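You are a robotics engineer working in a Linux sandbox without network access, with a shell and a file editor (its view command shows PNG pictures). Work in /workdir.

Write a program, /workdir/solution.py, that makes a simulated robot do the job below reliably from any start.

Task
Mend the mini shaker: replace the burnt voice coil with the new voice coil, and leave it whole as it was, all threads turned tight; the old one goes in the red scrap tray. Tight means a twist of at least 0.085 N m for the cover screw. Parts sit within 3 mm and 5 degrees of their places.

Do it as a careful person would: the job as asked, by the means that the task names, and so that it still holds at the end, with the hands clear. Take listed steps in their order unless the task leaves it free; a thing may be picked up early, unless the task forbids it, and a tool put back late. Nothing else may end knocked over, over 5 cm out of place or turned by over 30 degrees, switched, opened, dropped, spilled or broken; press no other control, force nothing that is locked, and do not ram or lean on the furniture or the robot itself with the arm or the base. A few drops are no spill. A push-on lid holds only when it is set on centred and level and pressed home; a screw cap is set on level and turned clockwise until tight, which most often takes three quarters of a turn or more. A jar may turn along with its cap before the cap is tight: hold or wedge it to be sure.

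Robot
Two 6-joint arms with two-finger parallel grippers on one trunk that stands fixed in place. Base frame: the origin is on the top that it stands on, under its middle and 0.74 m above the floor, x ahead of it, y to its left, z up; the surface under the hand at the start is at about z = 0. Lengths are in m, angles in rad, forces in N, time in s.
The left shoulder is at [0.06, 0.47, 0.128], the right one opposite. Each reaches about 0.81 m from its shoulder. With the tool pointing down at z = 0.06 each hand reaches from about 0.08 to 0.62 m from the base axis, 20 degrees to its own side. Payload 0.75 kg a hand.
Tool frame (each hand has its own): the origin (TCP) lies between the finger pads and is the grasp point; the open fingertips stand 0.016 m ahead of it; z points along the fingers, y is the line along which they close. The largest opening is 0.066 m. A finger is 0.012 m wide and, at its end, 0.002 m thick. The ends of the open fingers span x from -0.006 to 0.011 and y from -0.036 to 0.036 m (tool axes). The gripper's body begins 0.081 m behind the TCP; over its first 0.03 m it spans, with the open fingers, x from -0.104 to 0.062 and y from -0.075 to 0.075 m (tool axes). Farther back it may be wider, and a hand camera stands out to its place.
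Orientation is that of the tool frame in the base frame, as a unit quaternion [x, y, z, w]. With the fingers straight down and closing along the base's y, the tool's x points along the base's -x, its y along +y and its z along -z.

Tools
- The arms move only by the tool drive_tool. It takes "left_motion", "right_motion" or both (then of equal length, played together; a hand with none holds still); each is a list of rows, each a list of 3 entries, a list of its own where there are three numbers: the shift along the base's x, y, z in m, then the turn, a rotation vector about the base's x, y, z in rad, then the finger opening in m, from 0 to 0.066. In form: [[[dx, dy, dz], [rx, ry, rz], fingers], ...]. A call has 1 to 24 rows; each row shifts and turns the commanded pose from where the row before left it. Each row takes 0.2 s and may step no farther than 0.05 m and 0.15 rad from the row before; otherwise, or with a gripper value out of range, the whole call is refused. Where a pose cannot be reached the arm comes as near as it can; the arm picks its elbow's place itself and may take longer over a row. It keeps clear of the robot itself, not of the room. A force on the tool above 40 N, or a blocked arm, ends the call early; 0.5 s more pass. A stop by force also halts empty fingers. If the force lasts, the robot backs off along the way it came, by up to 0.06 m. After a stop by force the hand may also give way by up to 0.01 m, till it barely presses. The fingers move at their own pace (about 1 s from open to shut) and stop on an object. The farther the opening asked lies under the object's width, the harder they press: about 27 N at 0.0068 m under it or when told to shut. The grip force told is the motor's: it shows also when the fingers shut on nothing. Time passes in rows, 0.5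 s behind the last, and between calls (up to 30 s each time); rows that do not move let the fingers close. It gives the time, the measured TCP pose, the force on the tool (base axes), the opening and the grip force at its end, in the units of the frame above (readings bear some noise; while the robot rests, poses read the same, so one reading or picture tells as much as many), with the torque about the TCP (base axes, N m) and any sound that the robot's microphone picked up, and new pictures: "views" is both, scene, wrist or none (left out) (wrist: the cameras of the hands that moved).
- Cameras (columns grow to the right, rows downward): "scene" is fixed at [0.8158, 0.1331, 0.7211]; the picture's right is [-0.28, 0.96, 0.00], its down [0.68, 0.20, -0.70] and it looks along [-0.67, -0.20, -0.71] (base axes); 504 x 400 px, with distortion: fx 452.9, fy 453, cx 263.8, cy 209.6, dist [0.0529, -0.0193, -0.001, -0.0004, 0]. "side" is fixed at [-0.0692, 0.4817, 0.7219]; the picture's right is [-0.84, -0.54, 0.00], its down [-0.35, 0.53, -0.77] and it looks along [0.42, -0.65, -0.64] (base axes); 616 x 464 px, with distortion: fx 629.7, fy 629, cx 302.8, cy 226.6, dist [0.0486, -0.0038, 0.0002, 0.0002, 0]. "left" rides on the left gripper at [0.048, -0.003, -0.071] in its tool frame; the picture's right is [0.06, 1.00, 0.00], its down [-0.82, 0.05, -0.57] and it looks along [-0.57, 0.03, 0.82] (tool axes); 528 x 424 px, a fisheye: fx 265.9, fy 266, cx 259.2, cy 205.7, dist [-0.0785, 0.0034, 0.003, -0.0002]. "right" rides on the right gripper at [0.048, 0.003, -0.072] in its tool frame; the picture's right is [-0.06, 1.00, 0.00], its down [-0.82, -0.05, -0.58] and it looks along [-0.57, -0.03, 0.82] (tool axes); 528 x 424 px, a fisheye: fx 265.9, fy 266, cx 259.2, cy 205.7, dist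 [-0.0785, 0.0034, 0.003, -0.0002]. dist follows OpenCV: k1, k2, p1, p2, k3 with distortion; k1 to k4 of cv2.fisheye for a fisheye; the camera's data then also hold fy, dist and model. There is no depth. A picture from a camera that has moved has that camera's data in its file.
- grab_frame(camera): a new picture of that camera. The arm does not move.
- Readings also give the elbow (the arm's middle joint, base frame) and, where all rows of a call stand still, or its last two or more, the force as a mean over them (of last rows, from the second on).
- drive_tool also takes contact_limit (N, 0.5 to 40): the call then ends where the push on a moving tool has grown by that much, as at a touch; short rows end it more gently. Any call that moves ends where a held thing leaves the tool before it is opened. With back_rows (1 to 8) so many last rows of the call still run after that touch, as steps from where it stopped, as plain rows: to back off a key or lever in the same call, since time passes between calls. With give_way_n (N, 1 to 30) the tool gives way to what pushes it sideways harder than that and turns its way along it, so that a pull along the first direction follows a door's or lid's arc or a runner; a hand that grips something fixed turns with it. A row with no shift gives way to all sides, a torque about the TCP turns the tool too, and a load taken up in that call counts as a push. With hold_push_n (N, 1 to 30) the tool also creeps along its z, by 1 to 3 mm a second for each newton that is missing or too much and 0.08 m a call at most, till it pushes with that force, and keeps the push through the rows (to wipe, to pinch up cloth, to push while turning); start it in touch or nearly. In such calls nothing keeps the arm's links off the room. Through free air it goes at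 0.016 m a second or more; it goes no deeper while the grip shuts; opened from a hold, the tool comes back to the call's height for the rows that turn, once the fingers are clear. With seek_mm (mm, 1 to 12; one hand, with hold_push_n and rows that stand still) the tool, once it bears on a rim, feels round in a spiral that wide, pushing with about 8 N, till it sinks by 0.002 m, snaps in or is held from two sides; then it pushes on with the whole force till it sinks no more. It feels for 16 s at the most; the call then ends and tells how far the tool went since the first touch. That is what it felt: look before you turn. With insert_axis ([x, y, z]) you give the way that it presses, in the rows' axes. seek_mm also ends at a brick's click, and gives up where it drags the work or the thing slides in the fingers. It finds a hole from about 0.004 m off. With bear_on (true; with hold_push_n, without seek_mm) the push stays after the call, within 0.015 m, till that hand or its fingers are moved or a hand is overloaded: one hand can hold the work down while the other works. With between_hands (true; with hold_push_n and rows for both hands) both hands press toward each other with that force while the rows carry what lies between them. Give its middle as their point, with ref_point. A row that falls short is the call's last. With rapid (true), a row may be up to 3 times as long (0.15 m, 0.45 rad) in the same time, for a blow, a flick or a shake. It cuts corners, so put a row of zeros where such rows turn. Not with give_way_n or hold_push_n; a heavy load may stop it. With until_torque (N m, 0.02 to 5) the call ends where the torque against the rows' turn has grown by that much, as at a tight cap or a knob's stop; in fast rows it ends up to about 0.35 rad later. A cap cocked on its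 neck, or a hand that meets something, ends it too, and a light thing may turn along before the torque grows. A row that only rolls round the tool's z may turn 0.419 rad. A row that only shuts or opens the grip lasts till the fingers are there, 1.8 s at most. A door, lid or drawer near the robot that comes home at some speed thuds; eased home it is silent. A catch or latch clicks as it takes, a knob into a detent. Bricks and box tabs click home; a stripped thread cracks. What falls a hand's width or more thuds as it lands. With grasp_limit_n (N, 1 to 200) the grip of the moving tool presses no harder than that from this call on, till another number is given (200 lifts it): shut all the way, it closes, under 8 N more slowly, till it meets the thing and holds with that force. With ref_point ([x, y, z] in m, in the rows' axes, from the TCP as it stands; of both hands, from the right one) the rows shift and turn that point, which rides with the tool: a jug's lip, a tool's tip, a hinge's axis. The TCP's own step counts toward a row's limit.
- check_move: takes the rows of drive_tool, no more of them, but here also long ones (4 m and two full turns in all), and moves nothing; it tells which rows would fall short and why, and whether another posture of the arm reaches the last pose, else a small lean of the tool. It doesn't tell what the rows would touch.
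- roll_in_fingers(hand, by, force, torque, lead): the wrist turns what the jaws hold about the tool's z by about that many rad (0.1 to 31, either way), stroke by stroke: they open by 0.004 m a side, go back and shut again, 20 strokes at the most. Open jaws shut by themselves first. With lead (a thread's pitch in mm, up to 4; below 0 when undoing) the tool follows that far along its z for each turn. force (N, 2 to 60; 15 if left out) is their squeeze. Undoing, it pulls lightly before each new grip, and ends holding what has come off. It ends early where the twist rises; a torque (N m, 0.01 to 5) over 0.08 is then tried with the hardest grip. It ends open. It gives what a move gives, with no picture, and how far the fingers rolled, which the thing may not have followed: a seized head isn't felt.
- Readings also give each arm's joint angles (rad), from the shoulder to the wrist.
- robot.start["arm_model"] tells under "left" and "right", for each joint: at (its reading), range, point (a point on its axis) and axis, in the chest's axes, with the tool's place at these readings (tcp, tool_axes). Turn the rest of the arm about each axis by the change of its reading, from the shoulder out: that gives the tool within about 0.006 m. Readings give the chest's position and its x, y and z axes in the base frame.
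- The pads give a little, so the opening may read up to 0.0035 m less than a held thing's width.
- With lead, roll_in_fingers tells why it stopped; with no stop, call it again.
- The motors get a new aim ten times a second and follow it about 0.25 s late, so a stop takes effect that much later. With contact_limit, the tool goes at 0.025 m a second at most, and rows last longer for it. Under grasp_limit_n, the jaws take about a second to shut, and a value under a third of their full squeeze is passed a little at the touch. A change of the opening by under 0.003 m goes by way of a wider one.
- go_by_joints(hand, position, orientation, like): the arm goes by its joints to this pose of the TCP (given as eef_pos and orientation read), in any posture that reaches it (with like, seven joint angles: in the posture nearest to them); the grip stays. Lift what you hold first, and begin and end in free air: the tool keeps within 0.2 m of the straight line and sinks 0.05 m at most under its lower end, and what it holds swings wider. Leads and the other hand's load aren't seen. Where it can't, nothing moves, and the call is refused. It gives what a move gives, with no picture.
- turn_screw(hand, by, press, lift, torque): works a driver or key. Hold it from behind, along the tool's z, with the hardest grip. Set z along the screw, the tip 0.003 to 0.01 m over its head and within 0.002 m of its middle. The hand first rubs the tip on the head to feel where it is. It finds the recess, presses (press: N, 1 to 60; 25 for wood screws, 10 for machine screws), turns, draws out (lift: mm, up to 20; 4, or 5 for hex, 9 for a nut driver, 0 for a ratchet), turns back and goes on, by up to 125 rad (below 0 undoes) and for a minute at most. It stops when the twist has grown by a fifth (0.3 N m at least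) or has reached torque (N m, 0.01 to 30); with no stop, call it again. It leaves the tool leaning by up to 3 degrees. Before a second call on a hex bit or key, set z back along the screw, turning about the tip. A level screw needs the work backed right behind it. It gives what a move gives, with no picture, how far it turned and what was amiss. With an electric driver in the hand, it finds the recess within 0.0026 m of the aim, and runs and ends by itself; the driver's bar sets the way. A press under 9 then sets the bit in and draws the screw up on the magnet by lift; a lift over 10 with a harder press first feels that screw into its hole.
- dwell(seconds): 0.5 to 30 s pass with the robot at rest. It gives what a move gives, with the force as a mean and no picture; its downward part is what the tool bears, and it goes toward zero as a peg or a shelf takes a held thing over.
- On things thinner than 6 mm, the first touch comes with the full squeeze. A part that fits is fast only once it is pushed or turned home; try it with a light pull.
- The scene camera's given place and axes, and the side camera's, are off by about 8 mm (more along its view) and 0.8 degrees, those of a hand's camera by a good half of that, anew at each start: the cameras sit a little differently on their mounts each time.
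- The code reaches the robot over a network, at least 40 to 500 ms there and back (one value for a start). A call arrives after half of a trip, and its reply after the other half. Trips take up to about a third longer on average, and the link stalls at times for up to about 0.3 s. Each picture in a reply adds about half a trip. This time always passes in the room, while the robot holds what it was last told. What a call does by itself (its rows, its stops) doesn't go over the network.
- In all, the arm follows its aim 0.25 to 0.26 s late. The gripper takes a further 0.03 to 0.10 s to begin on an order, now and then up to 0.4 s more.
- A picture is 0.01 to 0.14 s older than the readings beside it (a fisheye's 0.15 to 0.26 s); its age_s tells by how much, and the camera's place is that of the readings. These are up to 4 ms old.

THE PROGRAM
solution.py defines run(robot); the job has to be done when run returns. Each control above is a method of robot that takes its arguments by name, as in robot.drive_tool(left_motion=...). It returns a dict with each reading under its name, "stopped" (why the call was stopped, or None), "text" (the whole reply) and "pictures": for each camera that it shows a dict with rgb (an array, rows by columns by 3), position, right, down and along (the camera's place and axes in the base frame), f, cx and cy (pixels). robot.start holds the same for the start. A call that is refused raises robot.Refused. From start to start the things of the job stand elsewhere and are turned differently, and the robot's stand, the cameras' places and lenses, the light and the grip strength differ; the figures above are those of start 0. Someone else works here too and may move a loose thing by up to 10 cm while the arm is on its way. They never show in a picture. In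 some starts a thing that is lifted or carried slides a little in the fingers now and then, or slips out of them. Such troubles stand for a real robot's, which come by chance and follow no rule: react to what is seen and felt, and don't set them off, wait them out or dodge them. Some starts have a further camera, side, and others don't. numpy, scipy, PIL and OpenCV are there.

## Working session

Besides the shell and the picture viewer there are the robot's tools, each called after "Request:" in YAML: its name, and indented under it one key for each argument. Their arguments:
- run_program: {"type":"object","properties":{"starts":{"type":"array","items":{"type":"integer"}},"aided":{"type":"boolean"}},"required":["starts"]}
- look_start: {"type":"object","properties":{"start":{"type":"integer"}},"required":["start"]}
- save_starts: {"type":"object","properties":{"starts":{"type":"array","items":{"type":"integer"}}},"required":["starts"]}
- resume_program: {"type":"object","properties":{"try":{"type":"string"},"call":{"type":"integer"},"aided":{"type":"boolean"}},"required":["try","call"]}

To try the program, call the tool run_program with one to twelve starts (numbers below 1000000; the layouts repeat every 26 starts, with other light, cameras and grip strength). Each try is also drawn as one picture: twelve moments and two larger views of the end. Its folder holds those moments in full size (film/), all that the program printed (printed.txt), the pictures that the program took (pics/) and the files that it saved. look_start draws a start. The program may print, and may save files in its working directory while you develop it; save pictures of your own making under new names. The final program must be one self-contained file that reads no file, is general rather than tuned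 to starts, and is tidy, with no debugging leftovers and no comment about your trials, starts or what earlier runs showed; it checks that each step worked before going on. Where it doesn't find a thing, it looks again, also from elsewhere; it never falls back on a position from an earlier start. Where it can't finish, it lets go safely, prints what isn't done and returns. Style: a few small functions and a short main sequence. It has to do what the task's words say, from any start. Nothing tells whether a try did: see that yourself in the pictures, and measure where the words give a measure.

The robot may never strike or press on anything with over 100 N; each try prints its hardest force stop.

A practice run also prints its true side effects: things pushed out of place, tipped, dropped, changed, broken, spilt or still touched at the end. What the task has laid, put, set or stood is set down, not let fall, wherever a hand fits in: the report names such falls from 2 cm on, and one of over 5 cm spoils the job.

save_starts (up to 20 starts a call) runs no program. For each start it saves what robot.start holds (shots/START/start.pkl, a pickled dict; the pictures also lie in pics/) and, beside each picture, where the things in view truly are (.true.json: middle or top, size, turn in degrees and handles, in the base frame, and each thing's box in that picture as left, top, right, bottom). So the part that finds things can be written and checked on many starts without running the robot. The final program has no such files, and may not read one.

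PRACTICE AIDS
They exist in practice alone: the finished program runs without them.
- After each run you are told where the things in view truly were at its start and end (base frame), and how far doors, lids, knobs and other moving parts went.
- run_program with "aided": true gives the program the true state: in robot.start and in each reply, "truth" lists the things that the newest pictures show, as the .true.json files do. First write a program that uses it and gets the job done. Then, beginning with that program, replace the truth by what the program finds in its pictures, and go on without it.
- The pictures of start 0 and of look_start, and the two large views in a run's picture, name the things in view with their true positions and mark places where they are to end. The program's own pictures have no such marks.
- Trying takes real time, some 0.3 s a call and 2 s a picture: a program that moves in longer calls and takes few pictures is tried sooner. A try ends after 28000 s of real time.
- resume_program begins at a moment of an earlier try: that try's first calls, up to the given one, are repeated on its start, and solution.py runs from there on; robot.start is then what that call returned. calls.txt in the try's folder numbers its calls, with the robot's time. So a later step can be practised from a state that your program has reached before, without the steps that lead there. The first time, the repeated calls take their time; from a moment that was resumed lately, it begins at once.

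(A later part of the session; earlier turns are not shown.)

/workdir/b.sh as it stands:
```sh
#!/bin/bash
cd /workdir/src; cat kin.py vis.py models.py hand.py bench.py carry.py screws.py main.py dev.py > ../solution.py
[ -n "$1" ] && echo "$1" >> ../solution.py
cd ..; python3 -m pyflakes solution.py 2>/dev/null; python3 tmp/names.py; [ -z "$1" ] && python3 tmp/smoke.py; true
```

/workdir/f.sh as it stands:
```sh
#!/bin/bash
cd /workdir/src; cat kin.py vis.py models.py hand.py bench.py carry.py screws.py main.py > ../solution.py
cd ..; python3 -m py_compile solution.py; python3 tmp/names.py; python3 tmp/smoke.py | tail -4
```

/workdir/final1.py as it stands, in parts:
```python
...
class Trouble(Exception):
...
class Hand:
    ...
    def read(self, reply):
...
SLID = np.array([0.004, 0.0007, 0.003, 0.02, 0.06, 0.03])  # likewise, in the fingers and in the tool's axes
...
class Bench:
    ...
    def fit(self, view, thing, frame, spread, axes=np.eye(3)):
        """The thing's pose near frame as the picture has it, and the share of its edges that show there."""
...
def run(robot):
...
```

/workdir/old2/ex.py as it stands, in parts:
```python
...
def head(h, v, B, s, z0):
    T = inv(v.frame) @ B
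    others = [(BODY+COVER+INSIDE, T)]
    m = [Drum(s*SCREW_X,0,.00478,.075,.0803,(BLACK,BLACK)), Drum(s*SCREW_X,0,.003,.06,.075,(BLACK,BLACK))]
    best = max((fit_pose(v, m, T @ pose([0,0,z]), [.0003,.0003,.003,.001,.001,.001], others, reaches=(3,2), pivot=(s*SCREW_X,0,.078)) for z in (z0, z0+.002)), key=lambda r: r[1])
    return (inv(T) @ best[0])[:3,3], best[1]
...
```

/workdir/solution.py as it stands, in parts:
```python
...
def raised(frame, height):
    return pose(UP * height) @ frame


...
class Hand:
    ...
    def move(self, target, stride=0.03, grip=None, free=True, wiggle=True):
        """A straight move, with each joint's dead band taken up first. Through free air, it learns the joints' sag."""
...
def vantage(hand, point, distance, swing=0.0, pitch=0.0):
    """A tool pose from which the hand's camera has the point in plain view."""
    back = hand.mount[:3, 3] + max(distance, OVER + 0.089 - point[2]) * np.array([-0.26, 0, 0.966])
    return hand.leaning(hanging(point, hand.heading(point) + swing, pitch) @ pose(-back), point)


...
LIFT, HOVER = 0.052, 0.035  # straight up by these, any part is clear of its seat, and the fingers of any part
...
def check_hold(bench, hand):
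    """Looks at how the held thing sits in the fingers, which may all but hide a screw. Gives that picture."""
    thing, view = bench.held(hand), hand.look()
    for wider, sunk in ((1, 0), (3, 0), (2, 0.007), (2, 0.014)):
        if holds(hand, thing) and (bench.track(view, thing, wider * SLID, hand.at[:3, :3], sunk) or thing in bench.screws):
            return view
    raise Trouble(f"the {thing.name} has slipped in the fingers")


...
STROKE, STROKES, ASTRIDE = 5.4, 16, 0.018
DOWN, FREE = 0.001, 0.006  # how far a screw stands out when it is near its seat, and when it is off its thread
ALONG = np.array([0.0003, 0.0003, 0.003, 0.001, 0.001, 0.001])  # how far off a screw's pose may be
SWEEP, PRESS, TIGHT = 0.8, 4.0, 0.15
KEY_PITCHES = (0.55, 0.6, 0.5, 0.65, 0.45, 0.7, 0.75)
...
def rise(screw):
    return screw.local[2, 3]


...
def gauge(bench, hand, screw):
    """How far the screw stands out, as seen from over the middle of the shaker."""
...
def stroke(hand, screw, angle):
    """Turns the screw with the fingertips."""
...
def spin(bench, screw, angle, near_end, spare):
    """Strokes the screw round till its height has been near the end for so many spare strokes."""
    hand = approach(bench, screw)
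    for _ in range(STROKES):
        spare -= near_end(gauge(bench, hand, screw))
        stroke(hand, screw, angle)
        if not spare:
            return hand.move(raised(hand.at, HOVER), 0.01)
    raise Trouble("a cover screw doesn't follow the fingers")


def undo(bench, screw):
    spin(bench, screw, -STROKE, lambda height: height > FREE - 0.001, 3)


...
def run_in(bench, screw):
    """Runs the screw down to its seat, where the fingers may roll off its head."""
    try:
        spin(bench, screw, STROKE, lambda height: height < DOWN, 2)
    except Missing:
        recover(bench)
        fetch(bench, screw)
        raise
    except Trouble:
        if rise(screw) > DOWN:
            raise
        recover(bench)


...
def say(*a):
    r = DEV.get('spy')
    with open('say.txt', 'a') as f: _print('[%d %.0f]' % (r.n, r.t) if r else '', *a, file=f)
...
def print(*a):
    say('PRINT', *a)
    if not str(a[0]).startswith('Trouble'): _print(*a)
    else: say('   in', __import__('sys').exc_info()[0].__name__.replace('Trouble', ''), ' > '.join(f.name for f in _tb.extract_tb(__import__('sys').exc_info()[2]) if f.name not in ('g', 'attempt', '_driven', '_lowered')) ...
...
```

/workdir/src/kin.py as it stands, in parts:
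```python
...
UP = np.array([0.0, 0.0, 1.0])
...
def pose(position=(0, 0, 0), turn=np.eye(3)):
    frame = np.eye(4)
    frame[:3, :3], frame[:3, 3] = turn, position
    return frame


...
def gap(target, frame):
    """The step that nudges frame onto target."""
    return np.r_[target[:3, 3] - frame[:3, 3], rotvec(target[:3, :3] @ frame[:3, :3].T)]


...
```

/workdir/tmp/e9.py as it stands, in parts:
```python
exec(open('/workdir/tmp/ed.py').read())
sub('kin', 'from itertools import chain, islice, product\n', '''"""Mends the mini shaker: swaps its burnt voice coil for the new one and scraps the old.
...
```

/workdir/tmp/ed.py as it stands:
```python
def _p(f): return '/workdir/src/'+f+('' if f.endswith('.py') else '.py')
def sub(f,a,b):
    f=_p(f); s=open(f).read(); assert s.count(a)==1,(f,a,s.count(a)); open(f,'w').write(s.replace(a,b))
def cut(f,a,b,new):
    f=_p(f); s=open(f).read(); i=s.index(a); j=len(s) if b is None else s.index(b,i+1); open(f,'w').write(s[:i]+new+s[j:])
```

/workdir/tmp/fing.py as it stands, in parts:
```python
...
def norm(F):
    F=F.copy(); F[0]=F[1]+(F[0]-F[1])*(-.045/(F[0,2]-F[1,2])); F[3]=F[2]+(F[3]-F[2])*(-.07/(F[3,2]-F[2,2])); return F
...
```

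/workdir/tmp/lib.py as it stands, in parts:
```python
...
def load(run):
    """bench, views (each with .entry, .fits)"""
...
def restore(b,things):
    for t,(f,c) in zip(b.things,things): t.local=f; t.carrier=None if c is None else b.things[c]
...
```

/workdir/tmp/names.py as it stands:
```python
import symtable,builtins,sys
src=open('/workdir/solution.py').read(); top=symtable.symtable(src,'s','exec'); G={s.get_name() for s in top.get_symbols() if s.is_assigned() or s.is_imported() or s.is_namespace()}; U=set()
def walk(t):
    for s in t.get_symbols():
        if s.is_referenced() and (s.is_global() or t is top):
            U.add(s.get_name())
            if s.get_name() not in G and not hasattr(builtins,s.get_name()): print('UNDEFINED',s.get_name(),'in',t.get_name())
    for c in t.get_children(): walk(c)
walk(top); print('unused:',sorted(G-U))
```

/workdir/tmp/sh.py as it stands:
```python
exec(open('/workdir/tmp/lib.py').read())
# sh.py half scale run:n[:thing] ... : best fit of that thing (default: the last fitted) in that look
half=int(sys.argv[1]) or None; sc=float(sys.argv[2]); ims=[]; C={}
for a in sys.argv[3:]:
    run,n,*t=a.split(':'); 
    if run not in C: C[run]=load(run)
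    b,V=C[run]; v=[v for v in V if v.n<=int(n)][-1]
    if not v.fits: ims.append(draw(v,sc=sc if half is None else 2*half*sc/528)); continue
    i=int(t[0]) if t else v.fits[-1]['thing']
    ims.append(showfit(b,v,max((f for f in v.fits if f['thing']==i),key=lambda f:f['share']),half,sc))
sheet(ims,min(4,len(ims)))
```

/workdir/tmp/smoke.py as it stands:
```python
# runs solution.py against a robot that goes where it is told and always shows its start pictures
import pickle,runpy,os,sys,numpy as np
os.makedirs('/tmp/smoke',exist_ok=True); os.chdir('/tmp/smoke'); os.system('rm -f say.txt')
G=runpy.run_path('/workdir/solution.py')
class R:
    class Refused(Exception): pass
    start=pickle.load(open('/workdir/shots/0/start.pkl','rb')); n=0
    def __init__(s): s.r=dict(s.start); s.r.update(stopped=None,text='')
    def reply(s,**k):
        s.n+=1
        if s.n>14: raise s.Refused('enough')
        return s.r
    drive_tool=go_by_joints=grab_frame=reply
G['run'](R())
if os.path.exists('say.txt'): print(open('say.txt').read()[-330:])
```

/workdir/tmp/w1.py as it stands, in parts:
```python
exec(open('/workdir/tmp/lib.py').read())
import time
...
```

```bash
cd /workdir; cp final1.py solution.py; cat > tmp/tight.py <<'EOF'
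import pickle,sys,re,glob,numpy as np
for d in sorted(glob.glob('/workdir/runs/%s_start*'%sys.argv[1])):
    L=pickle.load(open(d+'/log.pkl','rb')); say=open(d+'/say.txt').read()
    marks=[(int(m[1]),m[2]) for m in re.finditer(r'\[(\d+) \d+\] (STEP 1[234]|SWING \[.*?\]|CHECK \w+|PRINT Trouble.*)',say)]
    ph=[]; b0=None
    for e in L:
        T=e.get('reply',{}).get('truth')
        if not T: continue
        body=[t for t in T if t['name']=='mini shaker body' and 'centre' in t]; sc=[t for t in T if t['name']=='cover screw' and 'centre' in t]
        if not body: continue
        b=body[0]; y=np.radians(b['yaw']); r={}
        for s in sc:
            side=np.sign((np.array(s['centre'])-b['centre'])[:2]@[np.cos(y),np.sin(y)]); r[int(side)]=round((s['yaw']-b['yaw'])%360)
        ph.append((e['n'],r))
    def state(n,after):
        out={}
        for k,r in (ph if not after else ph[::-1]):
            if (k<=n if not after else k>=n): out.update(r)
        return out.get(1),out.get(-1)
    print(d[-3:])
    first=[n for n,m in marks if m=='STEP 12'][0]
    for n,m in marks:
        if m.startswith('PRINT'): print('    ',n,m[6:90])
        elif m=='STEP 12': print('   ',n,'after fingers',state(n,True))
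        elif m.startswith('SWING'): print('   ',n,m,state(n,True))
        elif m=='CHECK begins': print('   ',n,'after key    ',state(n,False))
        elif m=='CHECK ends': print('   ',n,'after check  ',state(n,False))
EOF
python3 tmp/tight.py 056
```

```text
159
     521 Trouble: the new coil won't go into its place.
    853 after fingers (282, 174)
    915 SWING [-0.4  1. ] (282, 165)
    961 SWING [-0.4  1. ] (272, 165)
     967 Trouble: the hex key has slipped in the fingers.
     968 Trouble: the right hand was stopped in row 1 (right hand): the held thing left the t
     998 Trouble: the right hand has met something.
    1152 after key     (272, 165)
    1197 after check   (271, 164)
161
    590 after fingers (196, 126)
    636 SWING [0.24 1.  ] (196, 115)
    672 SWING [0.4 1. ] (178, 115)
    711 after key     (178, 115)
    752 after check   (177, 115)
167
     587 Trouble: the left hand was stopped in row 6 (left hand): the held thing left the too
     656 Trouble: the left hand was stopped in row 14 (left hand): the held thing left the to
    677 after fingers (201, 141)
    733 SWING [0.4 1. ] (201, 134)
    779 SWING [0.4 1. ] (190, 134)
    817 after key     (190, 134)
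    859 after check   (190, 135)
168
    610 after fingers (226, 148)
    686 SWING [-0.08  1.  ] (226, 138)
    721 SWING [0.56 0.  ] (226, 138)
    781 SWING [-0.24  1.  ] (193, 138)
    817 after key     (192, 138)
    854 after check   (193, 138)
171
    632 after fingers (112, 174)
    685 SWING [-0.24  1.  ] (112, 166)
    726 SWING [-0.4  1. ] (96, 166)
    761 after key     (96, 166)
    796 after check   (95, 166)
177
     674 Trouble: the right hand was stopped in row 12 (right hand): the held thing left the 
     720 Trouble: the right hand was stopped in row 4 (right hand): the held thing left the t
    764 after fingers (164, 105)
    805 SWING [0.56 1.  ] (164, 98)
    848 SWING [-0.4  1. ] (152, 98)
    892 after key     (152, 98)
    933 after check   (152, 98)
180
    609 after fingers (172, 145)
    689 SWING [-0.32  1.  ] (172, 137)
    754 SWING [0. 1.] (151, 137)
     784 Trouble: the hex key doesn't sit right.
    792 after key     (151, 137)
    827 after check   (150, 137)
181
     340 Trouble: the new coil has slipped in the fingers.
     392 Trouble: the new coil has slipped in the fingers.
     439 Trouble: the new coil has slipped in the fingers.
     492 Trouble: the new coil has slipped in the fingers.
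     540 Trouble: the new coil has slipped in the fingers.
     596 Trouble: the new coil has slipped in the fingers.
     649 Trouble: the new coil has slipped in the fingers.
    964 after fingers (252, 126)
    1009 SWING [0.32 1.  ] (252, 116)
    1057 SWING [-0.72  1.  ] (166, 116)
    1097 after key     (166, 116)
    1133 after check   (158, 116)
```

```bash
cd /workdir; for s in 181 168 159 177; do echo == $s; grep -A3 "SWING" runs/056_start$s/say.txt | grep -v -E "^--|^    z" | cut -c1-150; done; grep -E "gauge|STEP|CHECK" runs/056_start181/say.txt | tail -32 | awk '{printf "%s %s %s %s| ", $1,$3,$4,substr($NF,1,7)}'
```

```text
== 181
[1009 1662] SWING [0.32 1.  ] from [-0.6  0.4 -3.2] to [-0.1  1.2 -4.5] 
    tw -4 4 -15 -8 16 20 36 
    F  -3 -1 3 4 4 2 2
[1057 1743] SWING [-0.72  1.  ] from [ 0.4  0.2 -3. ] to [ 0.9  0.1 -4.2] 
    tw -2 -7 -9 -7 0 -7 -5 7 -6 7 2 -5 0 10 11 13 11 19 12 14 
    F  3 2 5 6 4 6 4 2 3 11 6 2 -1 0 1 1 4 2 1 0
== 168
[686 1024] SWING [-0.08  1.  ] from [-1.  -0.2 -0.8] to [-0.3  0.  -3.3] 
    tw -16 -6 -1 0 -3 7 1 3 -9 18 20 16 
    F  4 2 -1 3 4 0 2 -2 0 1 7 5
[721 1072] SWING [0.56 0.  ] from [ 2.   2.9 -0.3] to [ 3.   4.3 -0.3] 
    tw -9 -9 -5 1 
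    F  7 0 1 0
[781 1153] SWING [-0.24  1.  ] from [ 0.5 -0.4 -3.7] to [ 2.1 -1.2 -3.8] 
    tw -10 -2 -4 -1 -4 1 -2 4 10 11 6 14 19 20 
    F  7 3 0 1 2 1 3 -1 3 6 5 10 0 1
== 159
[915 1402] SWING [-0.4  1. ] from [-0.2  1.4 -0.5] to [-0.   0.4 -2.3] 
    tw -9 -9 -7 -10 -4 -10 4 1 -10 5 10 -6 -2 13 20 27 
    F  7 1 1 4 2 5 6 3 4 2 9 4 2 5 -1 2
[961 1474] SWING [-0.4  1. ] from [ 0.9  2.7 -1.6] to [ 1.9  1.  -3.4] 
    tw -23 6 -5 -9 1 -7 7 -4 -2 -9 -5 13 8 13 15 19 
    F  12 2 1 1 2 2 0 1 1 1 4 2 6 4 1 1
== 177
[805 1290] SWING [0.56 1.  ] from [-1.2 -0.7 -2.8] to [-1.1 -1.6 -3.7] 
    tw -3 12 15 22 
    F  1 -4 3 3
[848 1354] SWING [-0.4  1. ] from [ 0.6 -0.3 -1.3] to [ 1.5 -0.6 -4.7] 
    tw -5 -3 2 -4 1 -7 4 1 4 -2 -4 5 13 8 24 26 
    F  8 -1 2 0 3 3 2 2 9 2 6 7 -4 7 -4 -3
[273 STEP 6 bring| [309 STEP 7 bring| [719 STEP 8 bring| [772 STEP 9 bring| [815 STEP 10 run_in| [822 gauge cover 0.00607| [833 gauge cover 0.00544| [840 gauge cover 0.00445| [847 gauge cover 0.00374| [855 gauge cover 0.00269| [862 gauge cover 0.00183| [870 gauge cover 0.00108| [880 gauge cover 0.00047| [887 gauge cover 0.00035| [899 STEP 11 run_in| [907 gauge cover 0.00488| [916 gauge cover 0.00415| [925 gauge cover 0.00347| [933 gauge cover 0.00258| [941 gauge cover 0.00171| [949 gauge cover 0.00083| [957 gauge cover 8.67280| [964 STEP 12 g| [1011 STEP 13 g| [1059 STEP 14 return_| [1095 STEP 15 withdra| [1097 CHECK begins begins| [1104 gauge cover 4.68148| [1110 CHECK stroke whole| [1121 gauge cover -0.0008| [1127 CHECK stroke whole| [1133 CHECK ends ends| 
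```

```bash
cd /workdir; awk '/STEP 7/{f=1} f{print} /^\[39[3-9]/{exit}' runs/056_start181/say.txt | cut -c1-150 | head -70
```

```text
[309 550] STEP 7 bring
[314 562]   fit new coil 0.19 at [341.7 -76.6  15. ] yaw 57 tilt 107.9 moved [ 3.3 -1.6  2.1 -5.7  3.1 -1.5]
[314 562]   fit new coil 0.88 at [330.6 -89.5  34. ] yaw 0 tilt 0.0 moved [-0.3  0.4  4.  -0.   0.   0. ]
[314 562]   fit new coil 0.90 at [330.6 -89.5  34.3] yaw 0 tilt 0.1 moved [-0.   0.   0.3 -0.   0.  -0. ]
[318 568]   fit new coil 0.93 at [331.1 -89.8  33.8] yaw 0 tilt 0.5 moved [ 0.5 -0.3 -0.5  0.6 -0.2 -0. ]
[318 568] sits new coil -> False
[318 568] plan new coil -> ('right', array([0.95, 0.  ]), 'to', array([ 196., -124.,   -0.]), 'yaw 14')
[321 573]   fit shaker 0.85 at [ 195.5 -125.1   38. ] yaw 114 tilt 0.1 moved [-0.2 -0.6  0.1 -0.1 -0.1 -0.2]
[324 578]   fit new coil 0.92 at [330.3 -90.3  34.4] yaw -0 tilt 0.5 moved [-0.9 -0.5  0.6 -0.  -0.  -0. ]
[328 582]   fit new coil 0.87 at [330.7 -89.8  30.5] yaw -0 tilt 0.6 moved [ 0.4  0.6 -4.  -0.2 -0.3 -0.1]
[335 594]   fit new coil 0.86 at [332.7 -87.   84.7] yaw -0 tilt 1.5 moved [ 0.5  0.4 -0.5  0.3 -0.   0. ]
[335 594] pick new coil -> None
[338 598]   fit new coil 0.84 at [ 192.2 -126.7  128.1] yaw 14 tilt 0.4 moved [-0.1 -0.2  0.   0.4 -0.2 -0. ]
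[338 598]   fit shaker 0.87 at [ 195.5 -125.2   38.1] yaw 114 tilt 0.1 moved [ 0.  -0.1  0.1 -0.   0.   0. ]
[340 601]   fit new coil 0.26 at [ 197.8 -124.9   94.1] yaw 14 tilt 3.1 moved [ 0.3  0.7  0.6  2.7 -1.3 -0. ]
[340 601]   fit new coil 0.32 at [ 197.  -126.8   98.3] yaw 14 tilt 5.7 moved [-0.5 -1.2  4.9  5.1 -2.4 -0. ]
[340 601]   fit new coil 0.29 at [ 198.7 -122.8   90.2] yaw 14 tilt 1.4 moved [ 1.1  2.8  3.8  1.2 -0.5  0. ]
[340 601]   fit new coil 0.29 at [ 198.9 -122.2   89.1] yaw 14 tilt 0.8 moved [ 1.4  3.4  9.6  0.6 -0.2  0. ]
[340 601] PRINT Trouble: the new coil has slipped in the fingers.
[340 601]    in  bring > transfer > put > sink > check_aim > check_hold
[343 605]   fit new coil 0.37 at [ 202.5 -116.7  159.1] yaw 71 tilt 89.1 moved [-1.4 -3.1  1.4 -2.9  1.1  3.5]
[343 605]   fit new coil 0.42 at [ 201.9 -119.2  164.5] yaw 55 tilt 78.3 moved [-1.7 -4.9 11.6  8.5 -3.   2.6]
[343 605]   fit new coil 0.30 at [ 200.6 -124.8  149.8] yaw 25 tilt 47.3 moved [-2.1 -8.1  0.9  1.  -0.1  0.7]
[343 605]   fit new coil 0.49 at [ 198.  -128.9  144.6] yaw 15 tilt 17.3 moved [-3.3 -8.6 -1.5 -5.7  2.4  0.1]
[343 605]   fit new coil 0.82 at [ 199.5 -124.9  145.7] yaw 14 tilt 0.8 moved [-0.1 -0.2  0.5  0.3  0.   0. ]
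[343 605]   fit new coil 0.19 at [ 200.  -124.4  139. ] yaw 14 tilt 10.5 moved [ 2.2  4.6 -7.1 10.9 -4.8  0.4]
[343 605]   fit new coil 0.15 at [ 197.3 -131.8  145.9] yaw 18 tilt 39.7 moved [ 0.9  0.9 -2.8  5.8 -0.7 -3.2]
[343 605]   fit new coil 0.10 at [ 196.7 -133.6  143.9] yaw 35 tilt 63.3 moved [ 1.2  1.5 -8.8  4.7 -1.6 -1.3]
[343 605]   fit new coil 0.19 at [ 195.9 -132.4  149.2] yaw 65 tilt 89.5 moved [ 0.8  3.5 -8.2  1.5 -0.6 -2.7]
[368 646] lowered from [ 0.1 -1.6 61.3] miss [-1.4  0.8  9.4] F 6
[370 649] set_down -> None
[370 649] recover -> None
[372 651]   fit new coil 0.88 at [303.2 -29.6  33. ] yaw 6 tilt 0.7 moved [-0.4 -0.5  3.2 -1.   0.3 -0.1]
[372 651] sits new coil -> False
[372 651] plan new coil -> ('right', array([0.97, 0.  ]), 'to', array([ 195., -125.,    0.]), 'yaw 13')
[375 655]   fit shaker 0.85 at [ 195.5 -125.2   37.8] yaw 114 tilt 0.1 moved [-0.1 -0.  -0.4  0.   0.   0. ]
[378 659]   fit new coil 0.92 at [302.7 -29.7  33.7] yaw 6 tilt 0.5 moved [-0.4 -0.1  0.7 -0.2  0.1 -0. ]
[380 662]   fit new coil 0.89 at [303.2 -29.2  29.8] yaw 6 tilt 0.7 moved [ 0.5  0.5 -3.9  0.1 -0.1  0. ]
[387 673]   fit new coil 0.90 at [305.4 -26.5  84.5] yaw 5 tilt 1.8 moved [-0.1  0.1  0.3  0.1 -0.4 -0. ]
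[387 673] pick new coil -> None
[390 677]   fit new coil 0.80 at [ 194.4 -128.1  127.7] yaw 13 tilt 1.1 moved [ 0.1 -0.1 -0.4  0.6 -0.1  0. ]
[390 677]   fit shaker 0.87 at [ 195.6 -124.8   38. ] yaw 114 tilt 0.1 moved [ 0.1  0.4  0.3  0.  -0.   0. ]
[392 680]   fit new coil 0.30 at [ 195.7 -124.    93.2] yaw 13 tilt 2.2 moved [ 0.5  0.7  0.6  2.6 -1.2 -0. ]
[392 680]   fit new coil 0.33 at [ 195.9 -123.5   92.8] yaw 13 tilt 2.6 moved [ 0.6  1.2  0.2  3.  -1.2 -0. ]
[392 680]   fit new coil 0.34 at [ 196.7 -121.2   88.1] yaw 13 tilt 0.5 moved [ 1.4  3.5  2.6  0.9 -0.1  0. ]
[392 680]   fit new coil 0.43 at [ 197.  -120.3   86.3] yaw 13 tilt 0.7 moved [1.8 4.4 7.8 0.1 0.1 0. ]
[392 680] PRINT Trouble: the new coil has slipped in the fingers.
[392 680]    in  bring > transfer > put > sink > check_aim > check_hold
[395 684]   fit new coil 0.38 at [ 198.4 -115.9  164.8] yaw 57 tilt 79.6 moved [ -1.5  -5.2   8.  -11.2   4.3   2.4]
```

```bash
cd /workdir; sed -n 1,200p tmp/lib.py | cut -c1-220 | head -50; python3 tmp/sh.py 110 2 056_start181:338:4 056_start181:340:4 056_start181:343:4 056_start181:392:4
```

```text
import pickle,sys,glob,json,os
from PIL import Image
for f in ('kin','vis','models','hand','bench'): exec(open(f'/workdir/src/{f}.py').read())
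np.set_printoptions(precision=2, suppress=True, linewidth=200)
def mm(g): return np.r_[g[:3]*1e3, np.degrees(g[3:])].round(1)
class _R: start=pickle.load(open('/workdir/shots/0/start.pkl','rb'))
def load(run):
    """bench, views (each with .entry, .fits)"""
    run=run if run.startswith('/') else '/workdir/runs/'+run
    L=pickle.load(open(run+'/log.pkl','rb')); b=Bench(_R); V=[]
    files=sorted((f for f in glob.glob(run+'/pics/*.json') if not os.path.basename(f).startswith('000') and 'true' not in f), key=lambda f:int(os.path.basename(f).split('_')[0]))
    looks=[e for e in L if e['name']=='look']; files=files[-len(looks):]
    for e,f in zip(looks,files):
        d=json.load(open(f)); d['rgb']=np.array(Image.open(f[:-4]+'png').convert('RGB')); v=View(d); v.entry=e; v.n=e['n']; v.file=f
        v.fits=[x for x in L if x['name']=='fit' and x['n']==e['n']]
        h=b.right if e['side']=='right' else b.left; h.mount=e['mount']; h.width=e['width']; h.mask(v)
        v.frame=v.fits[0]['view'] if v.fits else e['at']@e['mount']; V.append(v)
    return b,V
def restore(b,things):
    for t,(f,c) in zip(b.things,things): t.local=f; t.carrier=None if c is None else b.things[c]
def draw(v,pts=(),box=None,sc=1,shade=True):
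    rgb=v.rgb.copy()
    if shade: rgb[v.hidden]=rgb[v.hidden]*.7+[0,0,.3]
    im=cv2.resize((rgb[:,:,::-1].clip(0,1)*255).astype(np.uint8),None,fx=sc,fy=sc,interpolation=cv2.INTER_CUBIC if sc>1 else cv2.INTER_AREA)
    for p,c in pts:
        for q in p: cv2.circle(im,tuple(np.round((q+.5)*sc-.5).astype(int)),1 if sc>1.5 else 0,c,-1)
    if box is not None:
        im=cv2.copyMakeBorder(im,1500,1500,1500,1500,cv2.BORDER_CONSTANT); b=(np.array(box)*sc+1500).astype(int); im=im[b[1]:b[3],b[0]:b[2]].copy()
    cv2.putText(im,str(v.n),(3,14),0,.5,(0,255,255),1)
    return im
def show(b,v,t,frame,half=90,sc=2):
    t.set(frame,t.carrier); cam=inv(v.frame); w=[t]+[b.cover]*(b.cover.carrier is t); m=sum((p.fallen if frame[2,2]<.5 else p.solids for p in w),[]); others=[(o.solids,cam@o.at) for o in b.things if o.at is not None and 
    P,px,N,ch=outline(v,m,cam@frame,others); off,st=find_edges(v,px,N,ch,2); c=np.round(v.project(apply(frame,UP*t.middle))).clip(0,528)
    ok=(st>.25)&(abs(off)<.8)
    return draw(v,[(px[ok],(0,255,0)),(px[~ok],(0,0,255))],None if half is None else np.r_[c-half,c+half],sc)
def showfit(b,v,f,half=90,sc=2):
    restore(b,f['things']); t=b.things[f['thing']]
    im=show(b,v,t,f['after'],half,sc); cv2.putText(im,'%s %.2f'%(t.name,f['share']),(45,14),0,.5,(0,255,255),1); return im
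def sheet(ims,cols,name='/workdir/tmp/m.png'):
    h=max(i.shape[0] for i in ims); w=max(i.shape[1] for i in ims); W=np.zeros((h*((len(ims)+cols-1)//cols),w*cols,3),np.uint8)
    for j,i in enumerate(ims): W[j//cols*h:j//cols*h+i.shape[0],j%cols*w:j%cols*w+i.shape[1]]=i
    cv2.imwrite(name,W)
```

View /workdir/tmp/m.png

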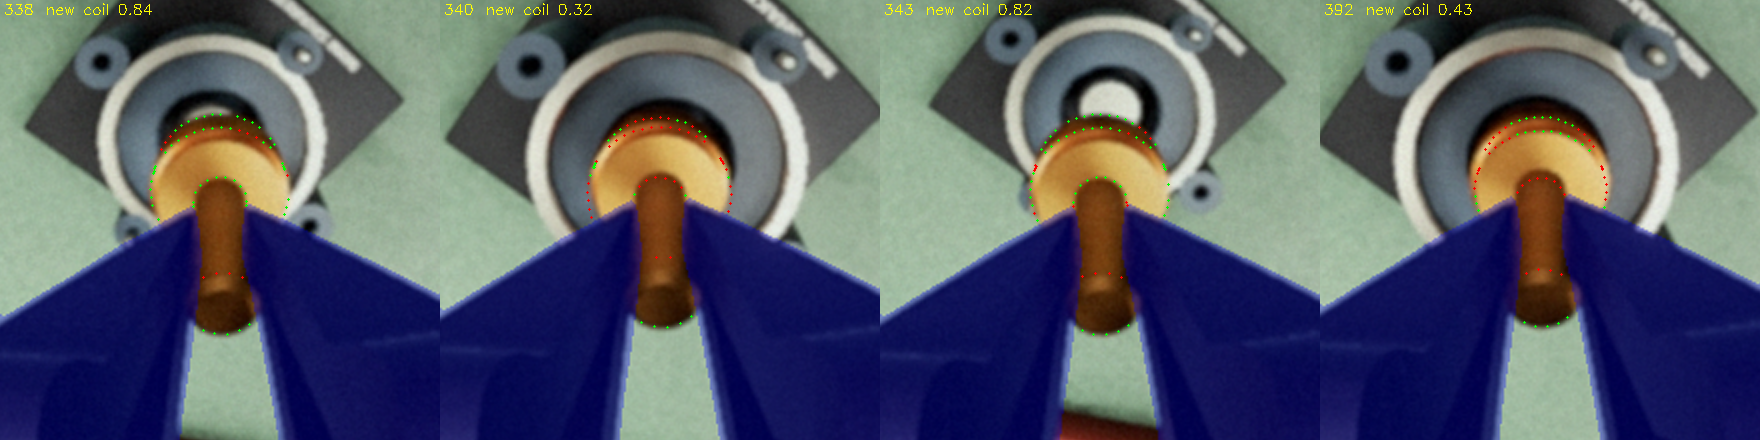

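```bash
cd /workdir; cat > tmp/hold2.py <<'EOF'
exec(open('/workdir/tmp/lib.py').read())
from multiprocessing import Pool
def one(run):
    say=open(run+'/say.txt').read()
    import re
    ns=[int(m[1]) for m in re.finditer(r'\[(\d+) \d+\] PRINT Trouble: the .* has slipped',say)]
    if not ns: return ''
    b,V=load(run); out=''
    for v in V:
        if v.n in ns and v.fits:
            f=v.fits[0]; restore(b,f['things']); t=b.things[f['thing']]; t.carrier=b.right; b.right.__class__=type('H',(Hand,),{'at':np.eye(4)})
            r=[b.fit(v,t,f['before'],k*SLID,*f['axes']) for k in (0.3,0.1,0.03)]; m=pose(UP*t.middle)
            out+='%s %d %s w %.1f had %s -> %s\n'%(run[-12:],v.n,t.name,v.entry['width']*1e3,[round(x['share'],2) for x in v.fits],[(round(s,2),round(np.linalg.norm(gap(fr@m,f['before']@m)[:3])*1e3,1)) for fr,s in r])
    return out
runs=[r for k in ('050','053','054','056') for r in sorted(glob.glob('/workdir/runs/%s_start*'%k))]
with Pool(6) as p: print(''.join(p.map(one,runs)).replace('np.float64',''))
EOF
python3 tmp/hold2.py 2>&1 | tail -40; nproc
```

```text
/050_start84 400 new coil w 10.6 had [(0.19), (0.2), (0.14), (0.22)] -> [((0.0), (0.2)), ((0.0), (0.1)), ((0.0), (0.0))]
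/050_start86 335 new coil w 10.6 had [(0.33), (0.3), (0.31), (0.4)] -> [((0.59), (0.1)), ((0.59), (0.1)), ((0.61), (0.0))]
/050_start86 1872 hex key w 14.9 had [(0.4), (0.47), (0.5), (0.37)] -> [((0.4), (0.8)), ((0.32), (0.4)), ((0.3), (0.0))]
/050_start86 1876 hex key w 14.9 had [(0.48), (0.47), (0.52), (0.23)] -> [((0.34), (0.4)), ((0.3), (0.1)), ((0.13), (0.0))]
/050_start86 1880 hex key w 14.9 had [(0.47), (0.42), (0.42), (0.36)] -> [((0.32), (0.4)), ((0.29), (0.1)), ((0.16), (0.0))]
/050_start86 1884 hex key w 14.9 had [(0.38), (0.39), (0.47), (0.32)] -> [((0.35), (0.3)), ((0.31), (0.1)), ((0.16), (0.0))]
/050_start86 1888 hex key w 14.9 had [(0.3), (0.46), (0.52), (0.28)] -> [((0.36), (0.4)), ((0.31), (0.1)), ((0.17), (0.0))]
/050_start86 1892 hex key w 14.9 had [(0.39), (0.45), (0.48), (0.32)] -> [((0.35), (0.3)), ((0.29), (0.2)), ((0.19), (0.0))]
056_start181 340 new coil w 10.3 had [(0.26), (0.32), (0.29), (0.29)] -> [((0.77), (0.2)), ((0.77), (0.1)), ((0.75), (0.0))]
056_start181 392 new coil w 10.3 had [(0.3), (0.33), (0.34), (0.43)] -> [((0.76), (0.2)), ((0.7), (0.1)), ((0.67), (0.0))]
056_start181 439 new coil w 10.3 had [(0.35), (0.43), (0.44), (0.44)] -> [((0.66), (0.1)), ((0.66), (0.1)), ((0.66), (0.0))]
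056_start181 492 new coil w 10.3 had [(0.32), (0.31), (0.47), (0.48)] -> [((0.68), (0.0)), ((0.7), (0.0)), ((0.7), (0.0))]
056_start181 540 new coil w 10.3 had [(0.3), (0.3), (0.41), (0.44)] -> [((0.7), (0.0)), ((0.7), (0.1)), ((0.68), (0.0))]
056_start181 596 new coil w 10.3 had [(0.36), (0.34), (0.44), (0.44)] -> [((0.76), (0.1)), ((0.74), (0.1)), ((0.69), (0.0))]
056_start181 649 new coil w 10.3 had [(0.34), (0.33), (0.44), (0.46)] -> [((0.7), (0.1)), ((0.68), (0.1)), ((0.68), (0.0))]

2
```

```bash
cd /workdir; cat > tmp/gs.py <<'EOF'
import glob,re
for k in ('054','056'):
  for d in sorted(glob.glob('/workdir/runs/%s_start*'%k)):
    s=open(d+'/say.txt').read(); s=s[s.index('STEP 10'):s.index('STEP 12')]; out=''
    for l in s.split('\n'):
        if 'STEP 11' in l: out+=' || '
        elif ' gauge ' in l: out+='%.1f '%(1e3*float(re.sub(r'np.float64|[()]','',l.split()[-1])))
        elif 'recover' in l and '->' in l: out+='R '
        elif 'PRINT' in l: out+='T '
    full=open(d+'/say.txt').read()
    print(d[-3:],out,'  ',' '.join(re.sub(r'\s+',',',m.strip()) for m in re.findall(r'SWING \[(.*?)\]',full)))
EOF
python3 tmp/gs.py
```

```text
130 5.6 4.8 3.9 3.0 2.2 1.2 0.4 -0.2  || 6.1 5.2 4.3 3.5 2.7 1.7 1.0 0.3     -0.4,1. -0.48,1.
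131 6.0 2.2 2.0 2.1 2.4 1.7 0.9 0.2  || 5.8 5.1 4.2 3.1 2.4 1.6 0.8 0.1     -0.08,1. 0.56,1.
134 5.3 4.8 3.9 3.0 2.2 1.6 0.7 -0.1  || 6.0 5.3 4.4 3.7 2.8 2.0 1.3 0.7 0.6     0.32,1. -0.32,0. -0.16,1.
136 5.9 5.3 4.5 3.6 2.7 1.8 0.9 0.2 R  || 6.3 2.4 2.0 1.8 2.4 1.5 0.8 0.0 R     0.48,1. 0.64,1.
138 6.1 5.3 4.3 3.5 2.4 1.7 0.8 0.1 R  || 5.8 5.0 4.1 3.0 2.1 1.2 0.5 -0.1     0.24,0. -0.32,1. -0.48,1.
143 5.4 4.8 3.9 2.9 2.1 1.1 0.3 -0.4 R  || 6.3 5.6 4.6 3.8 2.7 1.9 1.1 0.3 0.3     -0.4,1. -0.24,1.
144 6.7 6.0 5.1 4.2 2.1 1.7 1.5 0.8 0.5  || 5.1 4.5 3.7 2.2 1.6 0.9 0.2     0.08,0. -0.8,0. -0.8,0. 0.08,1. -0.8,0. 0.,1.
146 6.0 5.3 4.4 3.6 2.8 1.7 1.1 0.4 R  || 6.0 5.2 4.3 3.3 2.7 1.5 0.8 0.2     0.4,1. -0.08,0. 0.,0. -0.8,0. 0.08,0. -0.24,1.
147 5.9 5.0 4.2 3.3 2.2 1.4 0.7 0.0  || 5.8 4.9 4.0 3.2 2.0 1.4 0.7 0.0     0.48,1. -0.24,1.
149 5.6 5.1 4.4 1.7 2.1 1.4 0.8 0.1 R  || 5.8 5.0 4.1 3.2 2.5 1.5 0.5 -0.1     0.56,1. -0.32,1.
152 5.4 4.7 3.9 3.0 2.1 1.2 0.5 -0.2  || 6.3 T R 6.3 5.5 4.7 3.8 3.0 2.0 1.2 0.3 R     -0.08,1. 0.24,1.
153 6.4 5.2 4.3 3.5 2.6 1.6 0.7 0.1  || 2.7 5.2 4.3 3.4 2.6 1.6 1.0 0.3 0.1     0.56,0. -0.08,1. -0.24,1.
159 5.5 4.9 4.0 3.0 2.2 1.1 0.3 -0.5  || 6.0 5.3 4.5 3.5 2.8 1.8 1.0 0.2     -0.4,1. -0.4,1.
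161 5.9 5.4 4.6 3.5 2.7 2.0 1.1 0.2 R  || 6.0 5.2 4.2 3.4 2.5 1.7 0.8 0.1     0.24,1. 0.4,1.
167 2.1 4.9 4.0 3.1 2.1 1.2 0.5 -0.2  || 6.5 T R 6.2 5.2 4.3 3.6 2.7 2.0 1.0 T R 0.5 R     0.4,1. 0.4,1.
168 5.4 4.5 3.7 2.8 2.2 1.0 0.5 -0.3 R  || 6.4 5.6 4.7 3.8 3.1 2.1 1.3 0.7 R     -0.08,1. 0.56,0. -0.24,1.
171 5.8 5.8 1.9 4.2 1.9 1.6 1.4 0.8 0.1  || 5.7 2.4 4.0 3.2 2.3 1.6 0.8 -0.0     -0.24,1. -0.4,1.
177 5.5 4.7 3.8 3.0 2.1 1.3 0.5 -0.3  || 6.2 6.2 5.4 4.4 T R 3.8 3.0 2.1 T R 1.7 1.3 0.5 R     0.56,1. -0.4,1.
180 2.6 5.0 4.2 2.5 2.1 1.6 0.7 -0.1 R  || 2.7 5.3 4.3 3.5 2.6 1.3 0.8 0.1     -0.32,1. 0.,1.
181 6.1 5.4 4.5 3.7 2.7 1.8 1.1 0.5 0.4 R  || 4.9 4.2 3.5 2.6 1.7 0.8 0.1     0.32,1. -0.72,1.
```

```bash
cd /workdir; cat > tmp/creep.py <<'EOF'
import pickle,sys,re,glob,numpy as np
for d in sorted(glob.glob('/workdir/runs/%s_start*'%sys.argv[1])):
    L=pickle.load(open(d+'/log.pkl','rb')); say=open(d+'/say.txt').read()
    marks=[(int(m[1]),m[2]) for m in re.finditer(r'\[(\d+) \d+\] (STEP (?:2|4|10|12|14) |CHECK ends)',say)]
    B=[(e['n'],np.r_[np.array(t['centre'][:2])*1e3,t['yaw']]) for e in L for t in (e.get('reply',{}).get('truth') or []) if t['name']=='mini shaker body' and 'centre' in t]
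    at=lambda n:([b for k,b in B if k>=n] or [B[-1][1]])[0]
    P=[at(n) for n,m in marks]
    print(d[-3:],' | '.join('%s %4.1f mm %3.0f deg'%(nm,np.hypot(*(b-a)[:2]),(b-a)[2]) for nm,a,b in zip(('undo','swap','run_in','key','check'),P,P[1:])))
    # true turn of the screws, stroke by stroke, while running in
    lo,hi=[n for n,m in marks if m in('STEP 10 ','STEP 12 ')]; seq={1:[],-1:[]}
    for e in L:
        T=e.get('reply',{}).get('truth')
        if T and lo<=e['n']<=hi+25:
            body=[t for t in T if t['name']=='mini shaker body']
            if not body: continue
            b=body[0]; y=np.radians(b['yaw'])
            for s in T:
                if s['name']=='cover screw': seq[int(np.sign((np.array(s['centre'])-b['centre'])[:2]@[np.cos(y),np.sin(y)]))].append(s['yaw']-b['yaw'])
    for k in (-1,1): print('      ',[int(x) for x in (-np.diff(seq[k]))%360 if 4<x<355])
EOF
python3 tmp/creep.py 056
```

```text
159 undo  4.2 mm   0 deg | swap  1.0 mm  -1 deg | run_in  2.2 mm   0 deg | key  0.0 mm   0 deg | check  1.0 mm   0 deg
       [309, 310, 318, 307, 306, 306, 299, 44]
       [7, 308, 353, 307, 350, 309, 306, 305, 300, 343, 308, 352, 68]
161 undo  2.2 mm  -1 deg | swap  0.0 mm   0 deg | run_in  1.4 mm   1 deg | key  0.0 mm   0 deg | check  0.0 mm   0 deg
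       [306, 306, 305, 303, 292, 351, 309, 352, 308, 351, 147]
       [311, 308, 306, 299, 349, 308, 352, 308, 352, 307, 354, 68]
167 undo  3.2 mm  -2 deg | swap  0.0 mm   0 deg | run_in  7.6 mm   5 deg | key  0.0 mm   0 deg | check  5.1 mm   3 deg
       [311, 310, 308, 305, 296, 350, 308, 352, 310, 350, 81]
       [11, 69, 307, 292, 306, 349, 305, 351, 308, 353, 308, 350, 261, 340, 75]
168 undo  1.4 mm   2 deg | swap  0.0 mm   0 deg | run_in 10.0 mm   8 deg | key  0.0 mm   0 deg | check  0.0 mm   0 deg
       [321, 306, 351, 304, 352, 307, 352, 308, 354, 307, 351, 309, 352, 97]
       [303, 303, 304, 303, 307, 309, 322, 29]
171 undo  0.0 mm   0 deg | swap  0.0 mm   0 deg | run_in  1.0 mm  -1 deg | key  0.0 mm   0 deg | check  3.6 mm   1 deg
       [308, 307, 311, 10, 310, 306, 347, 307, 351, 308, 353, 308, 351, 59]
       [311, 312, 308, 306, 305, 293, 352, 306, 352, 58]
177 undo  7.6 mm   1 deg | swap  0.0 mm   0 deg | run_in  1.0 mm   5 deg | key  0.0 mm   0 deg | check  4.1 mm  -4 deg
       [304, 308, 312, 311, 308, 350, 310, 351, 310, 351, 75]
       [314, 312, 309, 195, 345, 307, 350, 310, 351, 24, 287, 349, 309, 351, 186]
180 undo  0.0 mm   0 deg | swap  0.0 mm   0 deg | run_in  1.0 mm   0 deg | key  0.0 mm   0 deg | check  2.8 mm  -2 deg
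       [305, 303, 303, 307, 309, 326, 353, 308, 350, 56]
       [305, 305, 305, 306, 309, 312, 6, 308, 23]
181 undo  1.0 mm   0 deg | swap  0.0 mm   0 deg | run_in  7.2 mm  -6 deg | key  0.0 mm   0 deg | check  0.0 mm   0 deg
       [303, 306, 309, 312, 309, 351, 310, 305, 346, 77]
       [304, 304, 302, 303, 288, 302, 350, 306]
```

```bash
cd /workdir; mkdir -p old6; cp src/*.py old6/; cat > tmp/e10.py <<'EOF'
exec(open('/workdir/tmp/ed.py').read())
sub('carry', '''    for wider, sunk in ((1, 0), (3, 0), (2, 0.007), (2, 0.014)):
''', '''    for wider, sunk in ((1, 0), (3, 0), (2, 0.007), (2, 0.014), (0.3, 0)):
''')
sub('screws', '''DOWN, FREE = 0.001, 0.006  # how far a screw stands out when it is near its seat, and when it is off its thread
''', '''DOWN, FREE = 0.001, 0.006  # how far a screw stands out when it is near its seat, and when it is off its thread
STILL = 0.0004  # half of what a stroke sinks a screw that runs free
''')
sub('screws', '''    """Strokes the screw round till its height has been near the end for so many spare strokes."""
''', '''    """Strokes the screw round till its height has been near the end for so many spare strokes. Gives the hand."""
''')
sub('screws', '''            return hand.move(raised(hand.at, HOVER), 0.01)
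    raise Trouble("a cover screw doesn't''', '''            return hand
    raise Trouble("a cover screw doesn't''')
sub('screws', '''    spin(bench, screw, -STROKE, lambda height: height > FREE - 0.001, 3)
''', '''    hand = spin(bench, screw, -STROKE, lambda height: height > FREE - 0.001, 3)
    hand.move(raised(hand.at, HOVER), 0.01)
''')
sub('screws', '''    """Runs the screw down to its seat, where the fingers may roll off its head."""
    try:
        spin(bench, screw, STROKE, lambda height: height < DOWN, 2)
''', '''    """Runs the screw down till it sinks no more. At its seat, the fingers may roll off its head."""
    try:
        hand = spin(bench, screw, STROKE, lambda height: height < DOWN, 2)
        while rise(screw) - gauge(bench, hand, screw) > STILL:
            stroke(hand, screw, STROKE)
        screw.local[2, 3] = 0.0
        hand.move(raised(hand.at, HOVER), 0.01)
''')
EOF
python3 tmp/e10.py; ./b.sh "$(cat tmp/chk.txt)"; python3 tmp/smoke.py | tail -2 | cut -c1-100; grep -n "def run_in" -A 18 solution.py
```

```text
unused: ['DOWEL_Y', 'by_start', 'drop_key', 'last', 'omit', 'resume', 'truth']
[30 0] END cpu 4

1486:def run_in(bench, screw):
1487-    """Runs the screw down till it sinks no more. At its seat, the fingers may roll off its head."""
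1488-    try:
1489-        hand = spin(bench, screw, STROKE, lambda height: height < DOWN, 2)
1490-        while rise(screw) - gauge(bench, hand, screw) > STILL:
1491-            stroke(hand, screw, STROKE)
1492-        screw.local[2, 3] = 0.0
1493-        hand.move(raised(hand.at, HOVER), 0.01)
1494-    except Missing:
1495-        recover(bench)
1496-        fetch(bench, screw)
1497-        raise
1498-    except Trouble:
1499-        if rise(screw) > DOWN:
1500-            raise
1501-        recover(bench)
1502-
1503-
1504-def keyed(hand, hold, tip, swing):
```

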